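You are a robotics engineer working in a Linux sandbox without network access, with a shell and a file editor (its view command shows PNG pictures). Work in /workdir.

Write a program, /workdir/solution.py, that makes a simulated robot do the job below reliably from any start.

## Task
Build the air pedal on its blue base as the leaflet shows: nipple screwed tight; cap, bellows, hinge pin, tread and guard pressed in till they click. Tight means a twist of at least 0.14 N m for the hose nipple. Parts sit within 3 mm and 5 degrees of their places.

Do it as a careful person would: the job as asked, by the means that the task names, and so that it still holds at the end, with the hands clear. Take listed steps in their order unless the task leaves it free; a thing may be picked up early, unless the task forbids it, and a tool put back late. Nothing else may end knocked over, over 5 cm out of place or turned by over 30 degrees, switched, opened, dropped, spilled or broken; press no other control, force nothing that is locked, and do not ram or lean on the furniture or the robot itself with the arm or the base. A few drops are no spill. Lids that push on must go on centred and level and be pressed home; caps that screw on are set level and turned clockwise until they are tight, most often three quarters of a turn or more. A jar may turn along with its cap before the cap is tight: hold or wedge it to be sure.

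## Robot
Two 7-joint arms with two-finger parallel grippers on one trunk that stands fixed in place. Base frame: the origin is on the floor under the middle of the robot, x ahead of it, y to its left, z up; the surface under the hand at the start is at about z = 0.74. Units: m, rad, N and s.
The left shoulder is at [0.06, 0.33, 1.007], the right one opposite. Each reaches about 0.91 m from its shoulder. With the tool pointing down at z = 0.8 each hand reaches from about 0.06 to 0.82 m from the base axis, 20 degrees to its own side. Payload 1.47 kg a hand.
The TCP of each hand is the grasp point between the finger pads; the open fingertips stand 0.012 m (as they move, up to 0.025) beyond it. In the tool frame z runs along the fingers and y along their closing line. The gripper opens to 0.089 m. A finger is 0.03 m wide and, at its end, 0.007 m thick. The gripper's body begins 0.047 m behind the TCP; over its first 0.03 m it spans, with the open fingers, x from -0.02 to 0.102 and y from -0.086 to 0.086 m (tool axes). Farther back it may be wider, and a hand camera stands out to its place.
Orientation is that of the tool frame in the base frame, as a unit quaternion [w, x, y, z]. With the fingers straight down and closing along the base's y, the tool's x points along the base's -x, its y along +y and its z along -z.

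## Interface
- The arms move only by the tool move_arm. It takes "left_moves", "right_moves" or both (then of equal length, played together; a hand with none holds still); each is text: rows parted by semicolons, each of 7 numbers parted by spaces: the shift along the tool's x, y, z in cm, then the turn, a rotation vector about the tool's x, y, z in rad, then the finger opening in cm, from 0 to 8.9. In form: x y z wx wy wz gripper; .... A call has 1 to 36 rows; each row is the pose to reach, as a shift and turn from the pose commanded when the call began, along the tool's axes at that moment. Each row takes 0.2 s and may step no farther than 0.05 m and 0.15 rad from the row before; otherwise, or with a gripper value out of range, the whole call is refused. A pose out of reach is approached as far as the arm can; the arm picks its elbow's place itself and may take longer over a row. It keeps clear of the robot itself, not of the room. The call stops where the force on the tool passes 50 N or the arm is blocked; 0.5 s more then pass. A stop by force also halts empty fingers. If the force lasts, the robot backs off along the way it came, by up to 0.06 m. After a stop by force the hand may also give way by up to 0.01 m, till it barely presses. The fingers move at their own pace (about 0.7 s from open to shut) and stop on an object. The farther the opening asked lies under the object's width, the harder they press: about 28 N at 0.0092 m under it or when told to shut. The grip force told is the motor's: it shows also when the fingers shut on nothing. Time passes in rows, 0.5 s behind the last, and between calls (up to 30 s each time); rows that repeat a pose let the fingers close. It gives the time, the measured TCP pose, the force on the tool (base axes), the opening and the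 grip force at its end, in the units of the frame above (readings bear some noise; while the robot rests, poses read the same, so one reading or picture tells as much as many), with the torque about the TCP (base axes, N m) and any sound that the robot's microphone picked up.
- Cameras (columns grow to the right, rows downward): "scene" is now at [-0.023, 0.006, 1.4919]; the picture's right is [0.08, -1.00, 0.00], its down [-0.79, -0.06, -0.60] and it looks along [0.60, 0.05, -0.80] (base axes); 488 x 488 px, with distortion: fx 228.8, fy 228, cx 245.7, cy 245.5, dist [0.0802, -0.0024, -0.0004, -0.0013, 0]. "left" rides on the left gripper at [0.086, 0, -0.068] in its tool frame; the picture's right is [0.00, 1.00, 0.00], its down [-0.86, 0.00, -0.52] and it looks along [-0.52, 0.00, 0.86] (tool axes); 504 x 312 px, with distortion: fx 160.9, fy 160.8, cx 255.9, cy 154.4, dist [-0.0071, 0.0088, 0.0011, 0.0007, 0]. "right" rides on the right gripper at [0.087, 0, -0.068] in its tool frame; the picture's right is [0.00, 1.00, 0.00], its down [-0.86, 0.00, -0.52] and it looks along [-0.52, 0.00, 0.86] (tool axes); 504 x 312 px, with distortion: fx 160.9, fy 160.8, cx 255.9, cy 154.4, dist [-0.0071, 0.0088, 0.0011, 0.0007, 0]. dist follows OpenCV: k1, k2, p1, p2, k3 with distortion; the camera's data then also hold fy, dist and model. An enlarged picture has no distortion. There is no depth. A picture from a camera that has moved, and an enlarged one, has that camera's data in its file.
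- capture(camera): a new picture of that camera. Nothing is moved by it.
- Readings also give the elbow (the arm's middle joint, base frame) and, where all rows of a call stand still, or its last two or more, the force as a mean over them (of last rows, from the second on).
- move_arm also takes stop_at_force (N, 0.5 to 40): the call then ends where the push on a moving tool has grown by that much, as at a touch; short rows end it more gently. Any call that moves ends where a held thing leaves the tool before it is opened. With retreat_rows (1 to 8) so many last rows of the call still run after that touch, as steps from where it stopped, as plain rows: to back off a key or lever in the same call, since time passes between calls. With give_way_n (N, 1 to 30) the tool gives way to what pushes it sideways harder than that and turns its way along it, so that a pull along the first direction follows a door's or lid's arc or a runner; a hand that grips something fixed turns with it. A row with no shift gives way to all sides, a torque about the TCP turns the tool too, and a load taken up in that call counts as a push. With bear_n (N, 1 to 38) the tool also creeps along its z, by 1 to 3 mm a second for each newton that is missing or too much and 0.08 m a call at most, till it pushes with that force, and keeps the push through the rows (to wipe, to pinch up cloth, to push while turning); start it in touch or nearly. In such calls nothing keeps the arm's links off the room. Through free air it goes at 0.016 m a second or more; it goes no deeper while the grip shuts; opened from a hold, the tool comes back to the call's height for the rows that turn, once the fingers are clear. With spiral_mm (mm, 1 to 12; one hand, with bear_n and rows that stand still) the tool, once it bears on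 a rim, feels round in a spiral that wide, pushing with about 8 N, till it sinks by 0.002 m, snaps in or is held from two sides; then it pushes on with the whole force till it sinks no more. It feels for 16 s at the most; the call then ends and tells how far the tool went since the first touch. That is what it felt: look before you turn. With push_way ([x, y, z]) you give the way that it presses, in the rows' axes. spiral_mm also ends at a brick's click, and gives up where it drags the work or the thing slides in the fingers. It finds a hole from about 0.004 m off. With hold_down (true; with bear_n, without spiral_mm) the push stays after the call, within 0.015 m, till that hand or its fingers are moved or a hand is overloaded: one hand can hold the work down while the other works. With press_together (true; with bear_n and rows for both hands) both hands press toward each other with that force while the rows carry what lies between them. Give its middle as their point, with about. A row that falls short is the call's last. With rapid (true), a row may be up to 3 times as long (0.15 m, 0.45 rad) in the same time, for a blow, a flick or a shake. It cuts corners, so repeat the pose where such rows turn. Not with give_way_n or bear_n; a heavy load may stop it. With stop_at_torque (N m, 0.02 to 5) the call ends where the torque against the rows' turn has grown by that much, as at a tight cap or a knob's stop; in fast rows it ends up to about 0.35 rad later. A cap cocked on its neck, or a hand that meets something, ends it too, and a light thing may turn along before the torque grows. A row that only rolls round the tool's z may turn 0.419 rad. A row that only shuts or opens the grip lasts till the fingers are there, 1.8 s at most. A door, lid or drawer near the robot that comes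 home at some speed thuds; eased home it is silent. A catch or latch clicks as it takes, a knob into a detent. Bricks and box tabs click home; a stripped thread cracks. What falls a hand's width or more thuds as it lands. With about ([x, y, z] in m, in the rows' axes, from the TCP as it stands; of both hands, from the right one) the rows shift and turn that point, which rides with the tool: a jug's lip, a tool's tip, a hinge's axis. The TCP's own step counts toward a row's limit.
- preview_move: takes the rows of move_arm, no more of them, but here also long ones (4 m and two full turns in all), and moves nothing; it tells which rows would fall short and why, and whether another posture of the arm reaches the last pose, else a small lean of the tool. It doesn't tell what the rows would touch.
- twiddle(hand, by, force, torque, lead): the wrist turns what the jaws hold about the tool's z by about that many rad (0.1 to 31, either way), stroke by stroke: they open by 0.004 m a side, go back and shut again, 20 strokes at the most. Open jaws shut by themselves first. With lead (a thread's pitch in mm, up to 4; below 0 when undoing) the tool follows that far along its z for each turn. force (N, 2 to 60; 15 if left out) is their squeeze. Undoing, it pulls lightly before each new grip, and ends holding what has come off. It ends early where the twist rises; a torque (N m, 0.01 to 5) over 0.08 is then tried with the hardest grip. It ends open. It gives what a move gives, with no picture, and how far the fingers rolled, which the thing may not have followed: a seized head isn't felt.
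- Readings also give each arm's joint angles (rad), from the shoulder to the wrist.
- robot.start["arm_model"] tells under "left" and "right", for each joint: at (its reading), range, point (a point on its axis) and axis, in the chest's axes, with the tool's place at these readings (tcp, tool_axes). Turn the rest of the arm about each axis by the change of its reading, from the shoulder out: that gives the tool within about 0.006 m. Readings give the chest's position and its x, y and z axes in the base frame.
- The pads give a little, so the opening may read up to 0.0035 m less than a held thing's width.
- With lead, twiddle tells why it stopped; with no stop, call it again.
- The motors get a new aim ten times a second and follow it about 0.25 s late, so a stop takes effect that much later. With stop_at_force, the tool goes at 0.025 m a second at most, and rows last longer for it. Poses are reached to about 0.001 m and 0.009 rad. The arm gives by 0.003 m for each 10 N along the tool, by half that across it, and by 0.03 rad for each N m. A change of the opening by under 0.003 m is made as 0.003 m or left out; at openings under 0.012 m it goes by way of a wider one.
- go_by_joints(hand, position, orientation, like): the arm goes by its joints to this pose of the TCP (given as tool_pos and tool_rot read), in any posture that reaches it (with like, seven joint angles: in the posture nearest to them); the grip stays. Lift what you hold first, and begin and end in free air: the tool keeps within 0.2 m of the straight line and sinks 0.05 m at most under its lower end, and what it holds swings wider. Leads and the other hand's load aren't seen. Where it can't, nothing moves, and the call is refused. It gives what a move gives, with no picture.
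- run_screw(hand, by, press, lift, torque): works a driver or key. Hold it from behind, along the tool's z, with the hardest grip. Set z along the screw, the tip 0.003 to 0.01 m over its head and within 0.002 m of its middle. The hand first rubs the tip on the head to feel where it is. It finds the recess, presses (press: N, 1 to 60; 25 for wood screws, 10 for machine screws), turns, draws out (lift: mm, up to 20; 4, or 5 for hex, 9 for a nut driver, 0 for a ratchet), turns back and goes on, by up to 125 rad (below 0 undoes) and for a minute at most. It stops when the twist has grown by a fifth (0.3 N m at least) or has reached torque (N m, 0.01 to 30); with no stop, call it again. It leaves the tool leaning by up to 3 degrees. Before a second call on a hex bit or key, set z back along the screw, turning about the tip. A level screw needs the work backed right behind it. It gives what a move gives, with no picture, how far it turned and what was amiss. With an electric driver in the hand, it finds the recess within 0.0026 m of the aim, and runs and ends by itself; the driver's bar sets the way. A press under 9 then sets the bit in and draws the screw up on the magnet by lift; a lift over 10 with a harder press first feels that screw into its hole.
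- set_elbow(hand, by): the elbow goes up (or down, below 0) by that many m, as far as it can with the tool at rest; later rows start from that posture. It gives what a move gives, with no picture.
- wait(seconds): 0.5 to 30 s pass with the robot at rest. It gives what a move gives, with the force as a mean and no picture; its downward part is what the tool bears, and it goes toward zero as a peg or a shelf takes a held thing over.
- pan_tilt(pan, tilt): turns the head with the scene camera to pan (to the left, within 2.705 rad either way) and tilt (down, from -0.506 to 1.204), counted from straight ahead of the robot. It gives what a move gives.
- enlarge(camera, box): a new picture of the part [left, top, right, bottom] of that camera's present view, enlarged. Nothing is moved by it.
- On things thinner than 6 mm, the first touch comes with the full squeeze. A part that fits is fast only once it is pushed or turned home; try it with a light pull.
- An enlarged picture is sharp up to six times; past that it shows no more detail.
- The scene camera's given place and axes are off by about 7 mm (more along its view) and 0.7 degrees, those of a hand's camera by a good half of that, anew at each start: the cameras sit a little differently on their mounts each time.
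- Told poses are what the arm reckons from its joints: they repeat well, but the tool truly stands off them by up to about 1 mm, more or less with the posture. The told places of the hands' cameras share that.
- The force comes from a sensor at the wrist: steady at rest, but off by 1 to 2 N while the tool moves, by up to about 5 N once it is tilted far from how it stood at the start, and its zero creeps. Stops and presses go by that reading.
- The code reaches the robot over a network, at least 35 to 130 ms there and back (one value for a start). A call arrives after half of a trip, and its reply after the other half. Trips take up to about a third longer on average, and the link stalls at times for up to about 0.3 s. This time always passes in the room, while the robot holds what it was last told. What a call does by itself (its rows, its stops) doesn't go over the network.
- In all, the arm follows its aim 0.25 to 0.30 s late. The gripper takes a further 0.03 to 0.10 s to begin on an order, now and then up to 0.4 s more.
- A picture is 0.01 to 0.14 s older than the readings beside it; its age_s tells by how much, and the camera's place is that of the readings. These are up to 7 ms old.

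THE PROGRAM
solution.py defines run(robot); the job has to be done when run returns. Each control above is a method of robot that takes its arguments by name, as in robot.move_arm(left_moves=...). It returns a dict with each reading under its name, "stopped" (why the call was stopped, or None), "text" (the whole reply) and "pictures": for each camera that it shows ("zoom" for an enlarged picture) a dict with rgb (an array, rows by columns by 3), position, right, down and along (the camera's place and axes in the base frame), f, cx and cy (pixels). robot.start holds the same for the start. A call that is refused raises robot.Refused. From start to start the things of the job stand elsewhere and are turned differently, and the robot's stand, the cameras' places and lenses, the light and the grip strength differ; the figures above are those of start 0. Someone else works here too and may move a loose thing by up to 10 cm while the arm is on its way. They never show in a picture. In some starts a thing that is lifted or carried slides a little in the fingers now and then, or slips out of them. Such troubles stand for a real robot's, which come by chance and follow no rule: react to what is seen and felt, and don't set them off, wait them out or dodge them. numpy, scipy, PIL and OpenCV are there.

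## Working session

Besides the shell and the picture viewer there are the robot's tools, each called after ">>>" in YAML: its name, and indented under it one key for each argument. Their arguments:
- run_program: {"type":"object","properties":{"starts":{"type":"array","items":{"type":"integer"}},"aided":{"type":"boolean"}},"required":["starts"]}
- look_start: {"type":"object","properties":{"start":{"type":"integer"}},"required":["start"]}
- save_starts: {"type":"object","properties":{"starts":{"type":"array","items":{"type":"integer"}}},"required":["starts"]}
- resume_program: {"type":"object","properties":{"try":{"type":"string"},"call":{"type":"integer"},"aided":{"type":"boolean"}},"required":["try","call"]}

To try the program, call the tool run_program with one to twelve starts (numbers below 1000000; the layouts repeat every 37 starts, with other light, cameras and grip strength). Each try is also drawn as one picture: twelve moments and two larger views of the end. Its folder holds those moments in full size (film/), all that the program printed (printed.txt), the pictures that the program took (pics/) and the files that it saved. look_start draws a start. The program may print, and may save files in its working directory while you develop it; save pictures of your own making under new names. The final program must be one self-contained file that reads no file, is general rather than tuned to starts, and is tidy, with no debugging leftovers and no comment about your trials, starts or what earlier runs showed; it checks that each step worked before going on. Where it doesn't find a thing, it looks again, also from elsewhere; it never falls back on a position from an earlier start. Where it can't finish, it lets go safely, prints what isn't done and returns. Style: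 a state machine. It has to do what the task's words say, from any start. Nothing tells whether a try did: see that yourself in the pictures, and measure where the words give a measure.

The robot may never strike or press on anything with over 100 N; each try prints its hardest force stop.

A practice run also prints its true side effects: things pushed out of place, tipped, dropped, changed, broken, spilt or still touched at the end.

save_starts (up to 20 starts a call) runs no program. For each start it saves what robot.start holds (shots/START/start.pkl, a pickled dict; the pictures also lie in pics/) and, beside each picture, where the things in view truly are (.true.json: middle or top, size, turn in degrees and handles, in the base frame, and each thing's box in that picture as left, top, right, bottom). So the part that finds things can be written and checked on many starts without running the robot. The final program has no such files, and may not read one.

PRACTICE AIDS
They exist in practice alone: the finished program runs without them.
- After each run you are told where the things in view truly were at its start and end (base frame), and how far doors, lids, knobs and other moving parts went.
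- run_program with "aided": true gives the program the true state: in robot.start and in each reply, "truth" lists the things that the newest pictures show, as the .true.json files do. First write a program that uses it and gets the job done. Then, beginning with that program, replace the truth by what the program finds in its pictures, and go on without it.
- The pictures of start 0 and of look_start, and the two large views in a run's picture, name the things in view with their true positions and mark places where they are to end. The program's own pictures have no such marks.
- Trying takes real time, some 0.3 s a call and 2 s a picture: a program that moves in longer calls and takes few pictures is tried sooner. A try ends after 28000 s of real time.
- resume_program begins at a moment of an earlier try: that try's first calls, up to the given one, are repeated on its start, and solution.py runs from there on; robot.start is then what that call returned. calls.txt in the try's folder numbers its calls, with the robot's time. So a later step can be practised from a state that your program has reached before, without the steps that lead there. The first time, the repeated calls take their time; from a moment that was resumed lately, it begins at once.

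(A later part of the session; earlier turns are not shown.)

>>> run_program:
  starts: [100024,100025,100026,100027,100028,100029,100030,100031,100032,100033,100034,100035]
  aided: true

```text
start 100024: the program ran to its end; ended at 773 s after 578 calls; force stops 0; side effects: none; picture: runs/051_start100024/film.png
truly, at the start (base frame, m): return spring middle [0.561, -0.158, 0.755], turned -107.0 degrees; return spring middle [0.627, -0.39, 0.755], turned -101.0 degrees; pedal treadle middle [0.623, 0.082, 0.753], turned -78.0 degrees; hose nipple middle [0.459, -0.336, 0.752], turned -120.0 degrees; dust cap middle [0.391, -0.083, 0.747], turned 11.0 degrees; air bellows middle [0.739, -0.092, 0.755], turned -15.0 degrees; hinge pin middle [0.658, -0.244, 0.757], turned -100.0 degrees; ribbed tread middle [0.435, 0.223, 0.746], turned 17.0 degrees; toe guard middle [0.76, 0.245, 0.765], turned -53.0 degrees; tread rest middle [0.54, 0.185, 0.748], turned -90.0 degrees; shaft cap middle [0.532, 0.414, 0.756], turned -90.0 degrees; pedal base middle [0.594, -0.05, 0.763], turned -90.0 degrees; belt pulley middle [0.403, 0.455, 0.749], turned -90.0 degrees; motor armature middle [0.66, 0.43, 0.854], turned -90.0 degrees; shaft collar middle [0.532, 0.468, 0.756], turned -90.0 degrees; carbon brush middle [0.47, 0.491, 0.756], turned -95.0 degrees
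truly, at the end (base frame, m): return spring middle [0.609, -0.038, 0.766], turned -19.0 degrees; return spring middle [0.608, -0.064, 0.766], turned -35.0 degrees; pedal treadle middle [0.571, -0.048, 0.772], turned -91.0 degrees; hose nipple middle [0.673, -0.051, 0.772], turned -158.0 degrees; dust cap middle [0.673, -0.051, 0.785], turned 161.0 degrees; hinge pin middle [0.52, -0.055, 0.772], turned -180.0 degrees; ribbed tread middle [0.578, -0.048, 0.787], turned 89.0 degrees; toe guard middle [0.62, -0.05, 0.799], turned 89.0 degrees; belt pulley middle [0.403, 0.455, 0.749], turned -90.0 degrees; cooling fan middle [0.405, 0.55, 0.746], turned -90.0 degrees; carbon brush middle [0.47, 0.491, 0.756], turned -95.0 degrees; carbon brush middle [0.47, 0.564, 0.756], turned -85.0 degrees; bearing board middle [0.5, 0.495, 0.75], turned -90.0 degrees; shaft collar middle [0.532, 0.468, 0.756], turned -90.0 degrees; ball bearing middle [0.532, 0.522, 0.759], turned -90.0 degrees; shaft cap middle [0.532, 0.414, 0.756], turned -90.0 degrees
fitted: the nipple
fitted: the cap
fitted: the bellows
fitted: the spring
fitted: the spring
fitted: the treadle
fitted: the pin
fitted: the tread
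fitted: the guard
The air pedal is built.

start 100025: the program ran to its end; ended at 690 s after 531 calls; force stops 0; side effects: none; picture: runs/051_start100025/film.png
truly, at the start (base frame, m): return spring middle [0.4, -0.007, 0.755], turned -152.0 degrees; return spring middle [0.457, -0.033, 0.755], turned 133.0 degrees; pedal treadle middle [0.636, 0.09, 0.753], turned -81.0 degrees; hose nipple middle [0.639, -0.418, 0.752], turned -73.0 degrees; dust cap middle [0.707, -0.155, 0.747], turned 40.0 degrees; air bellows middle [0.438, -0.25, 0.755], turned -20.0 degrees; hinge pin middle [0.577, -0.22, 0.757], turned -84.0 degrees; ribbed tread middle [0.381, 0.227, 0.746], turned 127.0 degrees; toe guard middle [0.708, 0.236, 0.765], turned -92.0 degrees; tread rest middle [0.54, 0.185, 0.748], turned -90.0 degrees; pedal parts board middle [0.606, -0.233, 0.75], turned -95.0 degrees; shaft cap middle [0.532, 0.414, 0.756], turned -90.0 degrees; pedal base middle [0.594, -0.05, 0.763], turned -90.0 degrees; motor armature middle [0.66, 0.43, 0.854], turned -90.0 degrees; belt pulley middle [0.403, 0.455, 0.749], turned -90.0 degrees; shaft collar middle [0.532, 0.468, 0.756], turned -90.0 degrees
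truly, at the end (base frame, m): return spring middle [0.609, -0.038, 0.766], turned 117.0 degrees; return spring middle [0.608, -0.064, 0.766], turned 109.0 degrees; pedal treadle middle [0.571, -0.05, 0.772], turned -92.0 degrees; hose nipple middle [0.673, -0.053, 0.772], turned -149.0 degrees; dust cap middle [0.673, -0.053, 0.786], turned -91.0 degrees; air bellows middle [0.565, -0.049, 0.766], turned -109.0 degrees; hinge pin middle [0.519, -0.055, 0.772], turned 179.0 degrees; ribbed tread middle [0.577, -0.05, 0.787], turned -92.0 degrees; toe guard middle [0.62, -0.051, 0.799], turned 88.0 degrees; belt pulley middle [0.403, 0.455, 0.749], turned -90.0 degrees; cooling fan middle [0.405, 0.55, 0.746], turned -90.0 degrees; carbon brush middle [0.47, 0.491, 0.756], turned -95.0 degrees; carbon brush middle [0.47, 0.564, 0.756], turned -85.0 degrees; bearing board middle [0.5, 0.495, 0.75], turned -90.0 degrees; shaft collar middle [0.532, 0.468, 0.756], turned -90.0 degrees; ball bearing middle [0.532, 0.522, 0.759], turned -90.0 degrees
fitted: the nipple
fitted: the cap
fitted: the bellows
fitted: the spring
fitted: the spring
fitted: the treadle
fitted: the pin
fitted: the tread
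fitted: the guard
The air pedal is built.

start 100026: the program ran to its end; ended at 736 s after 560 calls; force stops 0; side effects: none; picture: runs/051_start100026/film.png
truly, at the start (base frame, m): return spring middle [0.75, -0.1, 0.755], turned 87.0 degrees; return spring middle [0.443, -0.13, 0.755], turned -91.0 degrees; pedal treadle middle [0.674, 0.117, 0.753], turned 140.0 degrees; hose nipple middle [0.725, 0.004, 0.752], turned 85.0 degrees; dust cap middle [0.504, -0.267, 0.747], turned -163.0 degrees; air bellows middle [0.51, 0.099, 0.755], turned 31.0 degrees; hinge pin middle [0.639, -0.302, 0.757], turned -56.0 degrees; ribbed tread middle [0.356, 0.144, 0.746], turned 130.0 degrees; toe guard middle [0.706, 0.288, 0.765], turned 179.0 degrees; pedal base middle [0.594, -0.05, 0.763], turned -90.0 degrees; tread rest middle [0.54, 0.185, 0.748], turned -90.0 degrees; pedal parts board middle [0.671, -0.3, 0.75], turned -67.0 degrees
truly, at the end (base frame, m): return spring middle [0.609, -0.061, 0.766], turned 0.0 degrees; return spring middle [0.609, -0.036, 0.766], turned 178.0 degrees; pedal treadle middle [0.572, -0.047, 0.772], turned -91.0 degrees; hose nipple middle [0.674, -0.05, 0.772], turned 134.0 degrees; dust cap middle [0.674, -0.05, 0.785], turned 54.0 degrees; air bellows middle [0.566, -0.047, 0.766], turned 97.0 degrees; hinge pin middle [0.52, -0.054, 0.772], turned -3.0 degrees; ribbed tread middle [0.578, -0.047, 0.787], turned -91.0 degrees; toe guard middle [0.621, -0.048, 0.799], turned 89.0 degrees; belt pulley middle [0.403, 0.455, 0.749], turned -90.0 degrees; cooling fan middle [0.405, 0.55, 0.746], turned -90.0 degrees; carbon brush middle [0.47, 0.491, 0.756], turned -95.0 degrees; carbon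 brush middle [0.47, 0.564, 0.756], turned -85.0 degrees; bearing board middle [0.5, 0.495, 0.75], turned -90.0 degrees; shaft collar middle [0.532, 0.468, 0.756], turned -90.0 degrees; ball bearing middle [0.532, 0.522, 0.759], turned -90.0 degrees
fitted: the nipple
fitted: the cap
fitted: the bellows
fitted: the spring
fitted: the spring
fitted: the treadle
fitted: the pin
fitted: the tread
fitted: the guard
The air pedal is built.

start 100027: the program ran to its end; ended at 819 s after 591 calls; force stops 0; side effects: none; picture: runs/051_start100027/film.png
truly, at the start (base frame, m): return spring middle [0.567, -0.138, 0.755], turned -32.0 degrees; return spring middle [0.704, 0.159, 0.755], turned 21.0 degrees; pedal treadle middle [0.467, 0.159, 0.753], turned 32.0 degrees; hose nipple middle [0.773, -0.179, 0.752], turned -130.0 degrees; dust cap middle [0.782, 0.024, 0.747], turned -150.0 degrees; air bellows middle [0.785, 0.11, 0.755], turned 89.0 degrees; hinge pin middle [0.66, -0.151, 0.757], turned -67.0 degrees; ribbed tread middle [0.718, 0.359, 0.746], turned -71.0 degrees; toe guard middle [0.75, 0.242, 0.765], turned 82.0 degrees; tread rest middle [0.59, 0.285, 0.748], turned -90.0 degrees; pedal base middle [0.644, 0.05, 0.763], turned -90.0 degrees
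truly, at the end (base frame, m): return spring middle [0.659, 0.065, 0.766], turned 57.0 degrees; return spring middle [0.658, 0.04, 0.766], turned -138.0 degrees; pedal treadle middle [0.621, 0.054, 0.772], turned -91.0 degrees; hose nipple middle [0.723, 0.051, 0.772], turned -148.0 degrees; dust cap middle [0.724, 0.051, 0.786], turned -168.0 degrees; air bellows middle [0.615, 0.054, 0.766], turned 85.0 degrees; hinge pin middle [0.57, 0.047, 0.772], turned -154.0 degrees; ribbed tread middle [0.628, 0.054, 0.787], turned -91.0 degrees; toe guard middle [0.67, 0.053, 0.799], turned 89.0 degrees; belt pulley middle [0.453, 0.555, 0.749], turned -90.0 degrees; carbon brush middle [0.52, 0.591, 0.756], turned -95.0 degrees; cooling fan middle [0.455, 0.65, 0.746], turned -90.0 degrees; green spade terminal middle [0.559, -0.536, 0.743], turned -180.0 degrees; shaft cap middle [0.582, 0.514, 0.756], turned -90.0 degrees; bearing board middle [0.55, 0.595, 0.75], turned -90.0 degrees; shaft collar middle [0.582, 0.568, 0.756], turned -90.0 degrees
fitted: the nipple
fitted: the cap
fitted: the bellows
fitted: the spring
fitted: the spring
fitted: the treadle
fitted: the pin
fitted: the tread
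fitted: the guard
The air pedal is built.

start 100028: the program ran to its end; ended at 931 s after 662 calls; force stops 0; side effects: none; picture: runs/051_start100028/film.png
truly, at the start (base frame, m): return spring middle [0.475, -0.091, 0.755], turned 62.0 degrees; return spring middle [0.582, -0.068, 0.755], turned 112.0 degrees; pedal treadle middle [0.661, 0.204, 0.753], turned 26.0 degrees; hose nipple middle [0.608, -0.305, 0.752], turned -98.0 degrees; dust cap middle [0.686, -0.066, 0.747], turned -85.0 degrees; air bellows middle [0.491, 0.161, 0.755], turned -75.0 degrees; hinge pin middle [0.659, -0.161, 0.757], turned -81.0 degrees; ribbed tread middle [0.438, 0.277, 0.757], turned 136.0 degrees; toe guard middle [0.698, 0.368, 0.765], turned -174.0 degrees; tread rest middle [0.484, 0.272, 0.748], turned -68.0 degrees; pedal base middle [0.594, 0.05, 0.763], turned -90.0 degrees; pedal parts board middle [0.689, -0.172, 0.75], turned -91.0 degrees; shaft cap middle [0.532, 0.514, 0.756], turned -90.0 degrees
truly, at the end (base frame, m): return spring middle [0.608, 0.062, 0.766], turned 151.0 degrees; return spring middle [0.608, 0.036, 0.766], turned 91.0 degrees; pedal treadle middle [0.571, 0.05, 0.772], turned -91.0 degrees; hose nipple middle [0.673, 0.049, 0.772], turned -142.0 degrees; dust cap middle [0.673, 0.049, 0.785], turned -107.0 degrees; air bellows middle [0.565, 0.05, 0.766], turned 82.0 degrees; hinge pin middle [0.659, -0.161, 0.757], turned -81.0 degrees; ribbed tread middle [0.438, 0.277, 0.757], turned 136.0 degrees; toe guard middle [0.698, 0.368, 0.765], turned -174.0 degrees; belt pulley middle [0.403, 0.555, 0.749], turned -90.0 degrees; carbon brush middle [0.47, 0.591, 0.756], turned -95.0 degrees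; shaft cap middle [0.532, 0.514, 0.756], turned -90.0 degrees; green spade terminal middle [0.509, -0.536, 0.743], turned -180.0 degrees; cooling fan middle [0.405, 0.65, 0.746], turned -90.0 degrees; shaft collar middle [0.532, 0.568, 0.756], turned -90.0 degrees; bearing board middle [0.5, 0.595, 0.75], turned -90.0 degrees
fitted: the nipple
TAKE: the fingers met something short of the cap
fitted: the cap
fitted: the bellows
fitted: the spring
fitted: the spring
fitted: the treadle
TAKE: the pin has been moved
TAKE: the pin has been moved
TAKE: the pin has been moved
TAKE: the pin has been moved
TAKE: the pin has been moved
TAKE: the pin has been moved
TAKE: the pin has been moved
TAKE: the pin has been moved
TAKE: the pin has been moved
TAKE: the pin has been moved
TAKE: the pin has been moved
TAKE: the pin has been moved
TAKE: the pin has been moved
TAKE: the pin has been moved
TAKE: the pin has been moved
TAKE: the pin has been moved
TAKE: the pin has been moved
TAKE: the pin has been moved
TAKE: the pin has been moved
TAKE: the pin has been moved
TAKE: the pin has been moved
Not done: pin, tread, guard

start 100029: the program ran to its end; ended at 854 s after 618 calls; force stops 0; side effects: none; picture: runs/051_start100029/film.png
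truly, at the start (base frame, m): return spring middle [0.721, -0.274, 0.755], turned 12.0 degrees; return spring middle [0.599, -0.149, 0.755], turned 62.0 degrees; pedal treadle middle [0.728, 0.171, 0.753], turned -81.0 degrees; hose nipple middle [0.84, 0.095, 0.752], turned 83.0 degrees; dust cap middle [0.593, -0.231, 0.747], turned -151.0 degrees; air bellows middle [0.512, 0.039, 0.755], turned 179.0 degrees; hinge pin middle [0.755, -0.131, 0.757], turned -85.0 degrees; ribbed tread middle [0.668, 0.345, 0.755], turned 112.0 degrees; toe guard middle [0.513, 0.188, 0.765], turned -69.0 degrees; pedal base middle [0.694, 0.05, 0.763], turned -90.0 degrees; pedal parts board middle [0.784, -0.145, 0.75], turned -96.0 degrees; tread rest middle [0.716, 0.329, 0.748], turned -73.0 degrees
truly, at the end (base frame, m): return spring middle [0.707, 0.039, 0.766], turned -12.0 degrees; return spring middle [0.707, 0.064, 0.766], turned 150.0 degrees; pedal treadle middle [0.67, 0.054, 0.772], turned -92.0 degrees; hose nipple middle [0.772, 0.05, 0.772], turned -122.0 degrees; dust cap middle [0.772, 0.05, 0.785], turned 124.0 degrees; air bellows middle [0.664, 0.053, 0.766], turned -94.0 degrees; hinge pin middle [0.619, 0.047, 0.772], turned -170.0 degrees; ribbed tread middle [0.677, 0.053, 0.787], turned 88.0 degrees; toe guard middle [0.719, 0.051, 0.799], turned 88.0 degrees; belt pulley middle [0.503, 0.555, 0.749], turned -90.0 degrees; cooling fan middle [0.505, 0.65, 0.746], turned -90.0 degrees; carbon brush middle [0.57, 0.591, 0.756], turned -95.0 degrees; green spade terminal middle [0.609, -0.536, 0.743], turned -180.0 degrees; shaft cap middle [0.632, 0.514, 0.756], turned -90.0 degrees; bearing board middle [0.6, 0.595, 0.75], turned -90.0 degrees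; carbon brush middle [0.57, 0.664, 0.756], turned -85.0 degrees
fitted: the nipple
fitted: the cap
fitted: the bellows
fitted: the spring
fitted: the spring
TAKE: the treadle has slipped out
fitted: the treadle
fitted: the pin
SEAT: the tread has slipped out
fitted: the tread
fitted: the guard
The air pedal is built.

start 100030: the program ran to its end; ended at 734 s after 533 calls; force stops 0; side effects: none; picture: runs/051_start100030/film.png
truly, at the start (base frame, m): return spring middle [0.563, -0.267, 0.755], turned -18.0 degrees; return spring middle [0.595, -0.086, 0.755], turned -80.0 degrees; pedal treadle middle [0.632, 0.181, 0.753], turned -102.0 degrees; hose nipple middle [0.52, -0.002, 0.752], turned 95.0 degrees; dust cap middle [0.458, -0.045, 0.747], turned -49.0 degrees; air bellows middle [0.424, 0.114, 0.755], turned -93.0 degrees; hinge pin middle [0.662, -0.143, 0.757], turned -67.0 degrees; ribbed tread middle [0.672, 0.351, 0.746], turned 49.0 degrees; toe guard middle [0.824, 0.326, 0.765], turned -20.0 degrees; tread rest middle [0.59, 0.285, 0.748], turned -90.0 degrees; pedal base middle [0.644, 0.05, 0.763], turned -90.0 degrees; pedal parts board middle [0.694, -0.148, 0.75], turned -78.0 degrees
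truly, at the end (base frame, m): return spring middle [0.658, 0.04, 0.766], turned -45.0 degrees; return spring middle [0.658, 0.065, 0.766], turned 3.0 degrees; pedal treadle middle [0.621, 0.053, 0.772], turned -91.0 degrees; hose nipple middle [0.723, 0.052, 0.772], turned 166.0 degrees; dust cap middle [0.724, 0.052, 0.786], turned -135.0 degrees; air bellows middle [0.615, 0.053, 0.766], turned -163.0 degrees; hinge pin middle [0.57, 0.047, 0.772], turned -179.0 degrees; ribbed tread middle [0.628, 0.053, 0.787], turned 89.0 degrees; toe guard middle [0.67, 0.053, 0.799], turned 89.0 degrees; belt pulley middle [0.453, 0.555, 0.749], turned -90.0 degrees; carbon brush middle [0.52, 0.591, 0.756], turned -95.0 degrees; cooling fan middle [0.455, 0.65, 0.746], turned -90.0 degrees; green spade terminal middle [0.559, -0.536, 0.743], turned -180.0 degrees; shaft cap middle [0.582, 0.514, 0.756], turned -90.0 degrees; bearing board middle [0.55, 0.595, 0.75], turned -90.0 degrees; shaft collar middle [0.582, 0.568, 0.756], turned -90.0 degrees
fitted: the nipple
fitted: the cap
fitted: the bellows
TAKE: the spring has slipped out
fitted: the spring
fitted: the spring
fitted: the treadle
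fitted: the pin
fitted: the tread
fitted: the guard
The air pedal is built.

start 100031: the program ran to its end; ended at 816 s after 666 calls; force stops 0; side effects: none; picture: runs/051_start100031/film.png
truly, at the start (base frame, m): return spring middle [0.437, -0.137, 0.755], turned 110.0 degrees; return spring middle [0.5, -0.086, 0.755], turned -81.0 degrees; pedal treadle middle [0.732, 0.248, 0.753], turned -97.0 degrees; hose nipple middle [0.616, -0.003, 0.752], turned -68.0 degrees; dust cap middle [0.668, 0.004, 0.747], turned 173.0 degrees; air bellows middle [0.491, 0.081, 0.755], turned -156.0 degrees; hinge pin middle [0.73, -0.137, 0.757], turned -89.0 degrees; ribbed tread middle [0.487, 0.356, 0.746], turned 2.0 degrees; toe guard middle [0.794, 0.404, 0.765], turned -80.0 degrees; tread rest middle [0.64, 0.335, 0.748], turned -90.0 degrees; pedal base middle [0.694, 0.1, 0.763], turned -90.0 degrees; pedal parts board middle [0.758, -0.152, 0.75], turned -100.0 degrees; shaft cap middle [0.632, 0.564, 0.756], turned -90.0 degrees; belt pulley middle [0.503, 0.605, 0.749], turned -90.0 degrees; green motor wire middle [0.676, -0.409, 0.748]
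truly, at the end (base frame, m): return spring middle [0.708, 0.088, 0.766], turned 85.0 degrees; return spring middle [0.708, 0.114, 0.766], turned -174.0 degrees; pedal treadle middle [0.671, 0.103, 0.772], turned -93.0 degrees; hose nipple middle [0.773, 0.098, 0.772], turned -149.0 degrees; dust cap middle [0.773, 0.098, 0.785], turned 162.0 degrees; air bellows middle [0.665, 0.103, 0.766], turned 0.0 degrees; hinge pin middle [0.62, 0.097, 0.772], turned -7.0 degrees; ribbed tread middle [0.677, 0.102, 0.787], turned -93.0 degrees; toe guard middle [0.72, 0.1, 0.799], turned 87.0 degrees; belt pulley middle [0.503, 0.605, 0.749], turned -90.0 degrees; green spade terminal middle [0.609, -0.486, 0.743], turned -180.0 degrees; carbon brush middle [0.57, 0.641, 0.756], turned -95.0 degrees; cooling fan middle [0.505, 0.7, 0.746], turned -90.0 degrees; shaft cap middle [0.632, 0.564, 0.756], turned -90.0 degrees; black spade terminal middle [0.649, -0.486, 0.743], turned -180.0 degrees; bearing board middle [0.6, 0.645, 0.75], turned -90.0 degrees
fitted: the nipple
fitted: the cap
fitted: the bellows
fitted: the spring
fitted: the spring
fitted: the treadle
fitted: the pin
fitted: the tread
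fitted: the guard
The air pedal is built.

start 100032: the program ran to its end; ended at 783 s after 572 calls; force stops 0; side effects: none; picture: runs/051_start100032/film.png
truly, at the start (base frame, m): return spring middle [0.609, -0.197, 0.755], turned 58.0 degrees; return spring middle [0.537, -0.463, 0.755], turned -176.0 degrees; pedal treadle middle [0.635, 0.035, 0.753], turned -85.0 degrees; hose nipple middle [0.487, -0.402, 0.752], turned -12.0 degrees; dust cap middle [0.662, -0.465, 0.747], turned 22.0 degrees; air bellows middle [0.406, 0.063, 0.755], turned -153.0 degrees; hinge pin middle [0.59, -0.306, 0.757], turned -70.0 degrees; ribbed tread middle [0.801, 0.064, 0.746], turned 135.0 degrees; toe guard middle [0.658, 0.194, 0.788], turned -58.0 degrees; tread rest middle [0.54, 0.135, 0.748], turned -90.0 degrees; pedal base middle [0.594, -0.1, 0.763], turned -90.0 degrees; shaft cap middle [0.532, 0.364, 0.756], turned -90.0 degrees; motor armature middle [0.66, 0.38, 0.854], turned -90.0 degrees; belt pulley middle [0.403, 0.405, 0.749], turned -90.0 degrees; pedal parts board middle [0.621, -0.312, 0.75], turned -80.0 degrees; shaft collar middle [0.532, 0.418, 0.756], turned -90.0 degrees
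truly, at the end (base frame, m): return spring middle [0.609, -0.086, 0.766], turned 79.0 degrees; return spring middle [0.609, -0.112, 0.766], turned -65.0 degrees; pedal treadle middle [0.571, -0.097, 0.772], turned -91.0 degrees; hose nipple middle [0.673, -0.1, 0.772], turned -160.0 degrees; dust cap middle [0.673, -0.1, 0.785], turned -69.0 degrees; air bellows middle [0.565, -0.098, 0.766], turned 4.0 degrees; hinge pin middle [0.52, -0.104, 0.772], turned -2.0 degrees; ribbed tread middle [0.578, -0.097, 0.787], turned 88.0 degrees; toe guard middle [0.62, -0.099, 0.799], turned 89.0 degrees; cooling fan middle [0.405, 0.5, 0.746], turned -90.0 degrees; belt pulley middle [0.403, 0.405, 0.749], turned -90.0 degrees; carbon brush middle [0.47, 0.441, 0.756], turned -95.0 degrees; carbon brush middle [0.47, 0.514, 0.756], turned -85.0 degrees; bearing board middle [0.5, 0.445, 0.75], turned -90.0 degrees; ball bearing middle [0.532, 0.472, 0.759], turned -90.0 degrees; ball bearing middle [0.532, 0.526, 0.759], turned -90.0 degrees
fitted: the nipple
fitted: the cap
fitted: the bellows
fitted: the spring
fitted: the spring
fitted: the treadle
fitted: the pin
fitted: the tread
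TAKE: the guard has slipped out
fitted: the guard
The air pedal is built.

start 100033: the program ran to its end; ended at 740 s after 582 calls; force stops 0; side effects: none; picture: runs/051_start100033/film.png
truly, at the start (base frame, m): return spring middle [0.464, -0.128, 0.755], turned 39.0 degrees; return spring middle [0.718, -0.004, 0.755], turned -1.0 degrees; pedal treadle middle [0.675, 0.214, 0.753], turned -92.0 degrees; hose nipple middle [0.59, -0.295, 0.752], turned 74.0 degrees; dust cap middle [0.43, 0.115, 0.747], turned 94.0 degrees; air bellows middle [0.368, 0.127, 0.755], turned 54.0 degrees; hinge pin middle [0.638, -0.126, 0.757], turned -72.0 degrees; ribbed tread middle [0.4, 0.3, 0.746], turned 25.0 degrees; toe guard middle [0.747, 0.377, 0.765], turned -100.0 degrees; pedal base middle [0.594, 0.05, 0.763], turned -90.0 degrees; pedal parts board middle [0.669, -0.133, 0.75], turned -82.0 degrees; tread rest middle [0.54, 0.285, 0.748], turned -90.0 degrees; green motor wire middle [0.576, -0.459, 0.748]; shaft cap middle [0.532, 0.514, 0.756], turned -90.0 degrees
truly, at the end (base frame, m): return spring middle [0.609, 0.064, 0.766], turned -54.0 degrees; return spring middle [0.609, 0.038, 0.766], turned -48.0 degrees; pedal treadle middle [0.572, 0.052, 0.772], turned -91.0 degrees; hose nipple middle [0.674, 0.05, 0.772], turned -91.0 degrees; dust cap middle [0.674, 0.05, 0.785], turned -93.0 degrees; air bellows middle [0.566, 0.052, 0.766], turned 100.0 degrees; hinge pin middle [0.52, 0.046, 0.772], turned -180.0 degrees; ribbed tread middle [0.578, 0.052, 0.787], turned 89.0 degrees; toe guard middle [0.621, 0.051, 0.799], turned 89.0 degrees; belt pulley middle [0.403, 0.555, 0.749], turned -90.0 degrees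; carbon brush middle [0.47, 0.591, 0.756], turned -95.0 degrees; shaft cap middle [0.532, 0.514, 0.756], turned -90.0 degrees; green spade terminal middle [0.509, -0.536, 0.743], turned -180.0 degrees; cooling fan middle [0.405, 0.65, 0.746], turned -90.0 degrees; bearing board middle [0.5, 0.595, 0.75], turned -90.0 degrees; shaft collar middle [0.532, 0.568, 0.756], turned -90.0 degrees
fitted: the nipple
fitted: the cap
fitted: the bellows
fitted: the spring
fitted: the spring
fitted: the treadle
fitted: the pin
fitted: the tread
fitted: the guard
The air pedal is built.

start 100034: the program ran to its end; ended at 684 s after 519 calls; force stops 0; side effects: none; picture: runs/051_start100034/film.png
truly, at the start (base frame, m): return spring middle [0.393, 0.0, 0.755], turned -65.0 degrees; return spring middle [0.496, -0.343, 0.755], turned -159.0 degrees; pedal treadle middle [0.631, 0.174, 0.753], turned 3.0 degrees; hose nipple middle [0.735, -0.089, 0.752], turned 154.0 degrees; dust cap middle [0.5, -0.222, 0.747], turned 66.0 degrees; air bellows middle [0.402, -0.137, 0.755], turned 80.0 degrees; hinge pin middle [0.57, -0.24, 0.757], turned -69.0 degrees; ribbed tread middle [0.475, 0.168, 0.757], turned -10.0 degrees; toe guard middle [0.746, 0.24, 0.765], turned 142.0 degrees; tread rest middle [0.494, 0.146, 0.748], turned -85.0 degrees; pedal parts board middle [0.602, -0.246, 0.75], turned -80.0 degrees; pedal base middle [0.594, -0.05, 0.763], turned -90.0 degrees; shaft cap middle [0.532, 0.414, 0.756], turned -90.0 degrees; motor armature middle [0.66, 0.43, 0.854], turned -90.0 degrees; belt pulley middle [0.403, 0.455, 0.749], turned -90.0 degrees; shaft collar middle [0.532, 0.468, 0.756], turned -90.0 degrees
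truly, at the end (base frame, m): return spring middle [0.608, -0.036, 0.766], turned 25.0 degrees; return spring middle [0.607, -0.061, 0.766], turned -48.0 degrees; pedal treadle middle [0.571, -0.047, 0.772], turned -91.0 degrees; hose nipple middle [0.673, -0.049, 0.772], turned 136.0 degrees; dust cap middle [0.673, -0.049, 0.785], turned -93.0 degrees; air bellows middle [0.565, -0.048, 0.766], turned 108.0 degrees; hinge pin middle [0.52, -0.055, 0.772], turned -179.0 degrees; ribbed tread middle [0.577, -0.047, 0.787], turned -91.0 degrees; toe guard middle [0.62, -0.048, 0.799], turned 90.0 degrees; belt pulley middle [0.403, 0.455, 0.749], turned -90.0 degrees; cooling fan middle [0.405, 0.55, 0.746], turned -90.0 degrees; carbon brush middle [0.47, 0.491, 0.756], turned -95.0 degrees; carbon brush middle [0.47, 0.564, 0.756], turned -85.0 degrees; bearing board middle [0.5, 0.495, 0.75], turned -90.0 degrees; shaft collar middle [0.532, 0.468, 0.756], turned -90.0 degrees; ball bearing middle [0.532, 0.522, 0.759], turned -90.0 degrees
fitted: the nipple
fitted: the cap
SEAT: the bellows has slipped out
fitted: the bellows
fitted: the spring
fitted: the spring
fitted: the treadle
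fitted: the pin
fitted: the tread
fitted: the guard
The air pedal is built.

start 100035: the program ran to its end; ended at 750 s after 598 calls; force stops 0; side effects: none; picture: runs/051_start100035/film.png
truly, at the start (base frame, m): return spring middle [0.431, -0.329, 0.755], turned 70.0 degrees; return spring middle [0.573, -0.161, 0.755], turned -120.0 degrees; pedal treadle middle [0.659, 0.07, 0.753], turned 86.0 degrees; hose nipple middle [0.6, -0.382, 0.752], turned -166.0 degrees; dust cap middle [0.512, -0.134, 0.747], turned -59.0 degrees; air bellows middle [0.687, 0.145, 0.755], turned -15.0 degrees; hinge pin middle [0.7, -0.258, 0.757], turned -75.0 degrees; ribbed tread middle [0.439, -0.032, 0.746], turned 10.0 degrees; toe guard middle [0.738, 0.241, 0.765], turned 12.0 degrees; tread rest middle [0.59, 0.185, 0.748], turned -90.0 degrees; pedal base middle [0.644, -0.05, 0.763], turned -90.0 degrees; shaft cap middle [0.582, 0.414, 0.756], turned -90.0 degrees; belt pulley middle [0.453, 0.455, 0.749], turned -90.0 degrees; motor armature middle [0.71, 0.43, 0.854], turned -90.0 degrees
truly, at the end (base frame, m): return spring middle [0.658, -0.062, 0.766], turned 67.0 degrees; return spring middle [0.658, -0.036, 0.766], turned -31.0 degrees; pedal treadle middle [0.621, -0.047, 0.772], turned -92.0 degrees; hose nipple middle [0.723, -0.051, 0.772], turned -93.0 degrees; dust cap middle [0.723, -0.051, 0.785], turned 134.0 degrees; air bellows middle [0.615, -0.047, 0.766], turned -61.0 degrees; hinge pin middle [0.57, -0.053, 0.772], turned -179.0 degrees; ribbed tread middle [0.628, -0.047, 0.787], turned 88.0 degrees; toe guard middle [0.67, -0.049, 0.799], turned 88.0 degrees; belt pulley middle [0.453, 0.455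, 0.749], turned -90.0 degrees; cooling fan middle [0.455, 0.55, 0.746], turned -90.0 degrees; carbon brush middle [0.52, 0.491, 0.756], turned -95.0 degrees; carbon brush middle [0.52, 0.564, 0.756], turned -85.0 degrees; bearing board middle [0.55, 0.495, 0.75], turned -90.0 degrees; shaft collar middle [0.582, 0.468, 0.756], turned -90.0 degrees; ball bearing middle [0.582, 0.522, 0.759], turned -90.0 degrees
fitted: the nipple
fitted: the cap
fitted: the bellows
fitted: the spring
fitted: the spring
TAKE: the treadle has slipped out
fitted: the treadle
fitted: the pin
fitted: the tread
fitted: the guard
The air pedal is built.
```

```bash
cd /workdir; ls; wc -l src/*.py; grep -v '^     ' runs/051_start100028/log.txt | grep -v 'true base' | head -80
```

```text
dev
pics
runs
shots
solution.py
src
start0
tr.py
tr2.py
   359 src/a_geom.py
   123 src/b_shapes.py
   202 src/c_arm.py
   534 src/d_plan.py
    31 src/e_camera.py
   217 src/f_sight.py
   269 src/g_survey.py
   499 src/h_job.py
  2234 total
ORIENT step 0 nipple  [calls 0 views 0 real 0s] l tilt 0 yaw 0 camv
   seek v1 scene base 0.85 at [610.0 47.3 762.9] moved [4.8 0.6 0.4][0.0 -0.4 -0.0]
    ~ true nipple [608.0 -305.0 752.0] yaw -98.0 tilt 90 
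    ~ true nipple [608.0 -305.0 752.0] yaw -98.0 tilt 90 
    ~ true nipple [608.0 -305.0 752.0] yaw -98.0 tilt 90 
   calibrate left 0.75 mount [-1.8 2.8 -0.3][0.17 0.15 0.11] base [593.9 49.9 740.0]
    ~ true nipple [608.0 -305.0 752.0] yaw -98.0 tilt 90 
    ~ true nipple [608.0 -305.0 752.0] yaw -98.0 tilt 90 
    ~ true nipple [608.0 -305.0 752.0] yaw -98.0 tilt 90 
   calibrate right 0.73 mount [-4.6 1.2 0.7][0.04 0.15 0.18] base [593.3 49.5 740.0]
   calibrate scene 0.78 mount [-1.1 1.2 -11.2][-0.60 -0.07 -0.04] base [593.3 49.5 740.0]
   seek v10 scene base 0.84 at [594.7 49.7 762.8] moved [6.4 0.4 0.3][0.1 -0.1 0.0]
SURVEY step 0 nipple  [calls 18 views 11 real 59s] l tilt 0 yaw 89 camv
   base v11 scene [0.79] at [593.5 49.6 739.9] 0.1 moved [-1.4 -0.1 -0.1][0.1 -0.0 0.0]
   seek v13 scene board 0.78 at [688.2 -172.3 750.6] moved [0.0 -1.4 0.1][0.0 0.1 178.8]
   seek v14 scene rest 0.35 at [727.8 363.2 748.1] moved [-2.4 -2.7 0.1][-0.0 -0.1 -9.3]
   seek v15 scene rest 0.50 at [482.9 271.0 748.0] moved [-0.2 4.0 -0.0][-0.0 0.0 -7.9]
   seek v16 scene rest 0.27 at [956.5 -164.0 747.7] moved [2.3 4.4 -0.3][-0.0 0.0 -0.4]
   seek v17 scene rest 0.27 at [821.5 -360.2 748.0] moved [-9.3 1.3 0.0][-0.0 0.0 4.4]
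   seek v18 scene guard 1.03 at [697.7 368.9 765.0] moved [0.9 2.4 0.0][0.1 -0.2 6.1]
   seek v19 scene treadle 0.91 at [660.1 203.5 753.0] moved [0.6 -1.2 -0.0][-0.0 0.0 -3.7]
   seek v20 scene tread 1.12 at [436.4 276.3 756.5] moved [-6.5 -3.8 11.3][-16.6 -11.2 1.0]
   seek v21 scene bellows 1.15 at [490.5 160.7 754.6] moved [1.7 0.1 0.1][0.0 -0.1 0.0]
   seek v22 scene pin 0.88 at [651.1 -158.9 765.0] moved [-16.5 6.8 16.9][-0.0 -0.0 -0.7]
   seek v23 scene nipple 0.83 at [607.6 -306.2 752.2] moved [-0.2 -1.4 0.0][0.0 0.0 -67.7]
   seek v24 scene cap 1.15 at [686.4 -66.5 747.3] moved [0.6 0.1 -0.0][-0.0 -0.0 2.0]
   seek v25 scene spring 1.17 at [581.2 -68.5 754.8] moved [0.4 -0.5 0.0][-0.0 0.0 0.0]
   seek v26 scene spring 1.21 at [474.5 -92.3 754.8] moved [0.9 -0.6 0.0][-0.0 0.0 0.0]
TAKE step 0 nipple  [calls 18 views 27 real 155s] l tilt 0 yaw 89 camv
   plan nipple right cost 0.81 w 24 tilt 34 yaw 82 camv 
    ~ true nipple [608.0 -305.0 752.0] yaw -98.0 tilt 90 mine [607.6 -306.2 752.2]
   seek v27 right nipple 0.95 at [606.9 -306.1 752.3] moved [-0.7 0.1 0.1][0.0 -0.0 -1.8]
    ~ true nipple [608.0 -305.0 752.0] yaw -98.0 tilt 90 mine [606.9 -306.1 752.3]
   refine v28 take_state nipple 0.69 [-0.0 -0.3 -0.0][0.0 -0.0 -0.0]
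   refine v28 take_state nipple 0.73 [0.0 -0.1 -0.0][0.1 -0.0 0.0]
SEAT step 0 nipple  [calls 27 views 29 real 178s] r tilt 34 yaw 80 camv
    ~ true nipple [672.0 49.0 817.0] yaw -142.0 tilt 1 mine [671.7 49.4 819.4]
   load v29 nipple 0.62/0.62 in tool [-0.8 0.1 -0.5][-0.0 0.0 -0.0]
   base v29 right [0.77] at [593.6 49.2 740.1] 0.2 moved [0.2 -0.4 0.2][-0.1 0.0 0.1]
    ~ true nipple [673.0 50.0 783.0] yaw -142.0 tilt 1 mine [672.9 49.6 785.8]
   load v30 nipple 0.43/0.45 in tool [0.8 -0.1 0.5][0.0 -0.0 0.0]
   base v30 right [0.71] at [593.6 49.5 740.2] 0.1 moved [0.0 0.3 0.1][-0.0 0.0 -0.0]
   push depth 22.0 limit 4 -> went 8.0 side [-0.5 -0.8 0.0] force 4.4 clicks 0
   short 6.6 off [0.4 -0.3 -0.0][0.2 -0.1 0.0]
   short 6.6 off [0.4 -0.3 -0.0][0.2 -0.1 0.0]
    ~ true nipple [672.0 49.0 782.0] yaw -142.0 tilt 0 mine [672.3 49.0 785.0]
   load v31 nipple 0.34/0.46 in tool [0.0 0.0 0.0][0.0 0.0 0.0]
   base v31 right [0.73] at [593.6 48.9 740.6] -0.2 moved [-0.0 -0.6 0.4][0.0 -0.0 -0.4]
   push depth 22.0 limit 4 -> went 7.9 side [0.4 -0.1 0.0] force 4.1 clicks 0
   short 6.2 off [0.6 0.4 -0.0][0.2 -0.1 0.0]
CONFIRM step 0 nipple  [calls 55 views 32 real 228s] r tilt 55 yaw -134 cam^
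    ~ true nipple [673.0 49.0 776.0] yaw -142.0 tilt 0 mine [673.1 49.0 778.3]
   base v32 right [0.85] at [593.3 48.8 740.4] -0.3 moved [-0.3 -0.1 -0.2][0.0 -0.0 -0.0]
   refine v32 sits nipple 0.66 [0.1 0.1 -0.5][-1.3 1.5 -0.0]
FASTEN step 0 nipple  [calls 55 views 33 real 230s] r tilt 55 yaw -134 cam^
    ~ true nipple [673.0 49.0 776.0] yaw -142.0 tilt 0 mine [672.3 48.4 775.9]
   base v33 left [0.64] at [592.7 49.3 739.3] -0.5 moved [-0.6 0.4 -1.1][0.0 0.0 -0.2]
CONFIRM step 0 nipple  [calls 89 views 34 real 416s] l tilt 0 yaw 154 camv
    ~ true nipple [673.0 49.0 772.0] yaw -142.0 tilt 0 mine [671.7 48.6 774.8]
   base v34 left [0.74] at [592.8 49.4 739.6] -0.6 moved [0.2 0.1 0.3][0.1 0.0 -0.2]
   refine v34 sits nipple 0.75 [0.2 0.1 0.0][-0.6 -1.6 -0.0]
SURVEY step 1 cap  [calls 89 views 35 real 419s] l tilt 0 yaw 154 camv
   base v35 scene [0.76] at [593.3 48.9 740.0] -0.4 moved [0.4 -0.4 0.4][-0.1 -0.1 0.3]
TAKE step 1 cap  [calls 90 views 37 real 427s] l tilt 0 yaw 90 camv
   plan cap left cost 1.04 w 15 tilt 52 yaw 92 cam^ 
    ~ true cap [686.0 -66.0 747.0] yaw -85.0 tilt 90 mine [686.4 -66.5 747.3]
   seek v37 left cap 1.29 at [686.0 -65.6 747.3] moved [-0.4 0.8 0.0][0.0 0.0 3.1]
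    ~ true cap [686.0 -66.0 747.0] yaw -85.0 tilt 90 mine [686.0 -65.6 747.3]
   refine v38 take_state cap 0.87 [-0.1 0.2 0.2][0.1 0.0 0.5]
   refine v38 take_state cap 0.87 [-0.1 0.2 0.2][0.1 0.0 0.3]
!! SETBACK the fingers met something short of the cap
RECOVER step 1 cap  [calls 97 views 39 real 450s] l tilt 51 yaw 95 cam^
SURVEY step 1 cap  [calls 99 views 39 real 453s] l tilt 52 yaw 95 cam^
   base v39 scene [0.75] at [593.4 48.9 740.0] -0.4 moved [0.1 -0.0 -0.0][0.0 -0.0 -0.0]
   seek v41 scene cap 1.16 at [686.3 -66.3 747.4] moved [0.4 -0.9 -0.2][-0.0 0.0 -0.3]
TAKE step 1 cap  [calls 100 views 42 real 464s] l tilt 0 yaw 90 camv
   plan cap right cost 1.69 w 15 tilt 0 yaw 95 camv stopover [514.7 -218.1 747.4]
    ~ true cap [686.0 -66.0 747.0] yaw -85.0 tilt 90 mine [686.3 -66.3 747.4]
   seek v42 right cap 1.55 at [685.6 -66.2 747.7] moved [-0.7 0.1 0.4][-0.1 -0.0 -0.5]
    ~ true cap [686.0 -66.0 747.0] yaw -85.0 tilt 90 mine [685.6 -66.2 747.7]
```

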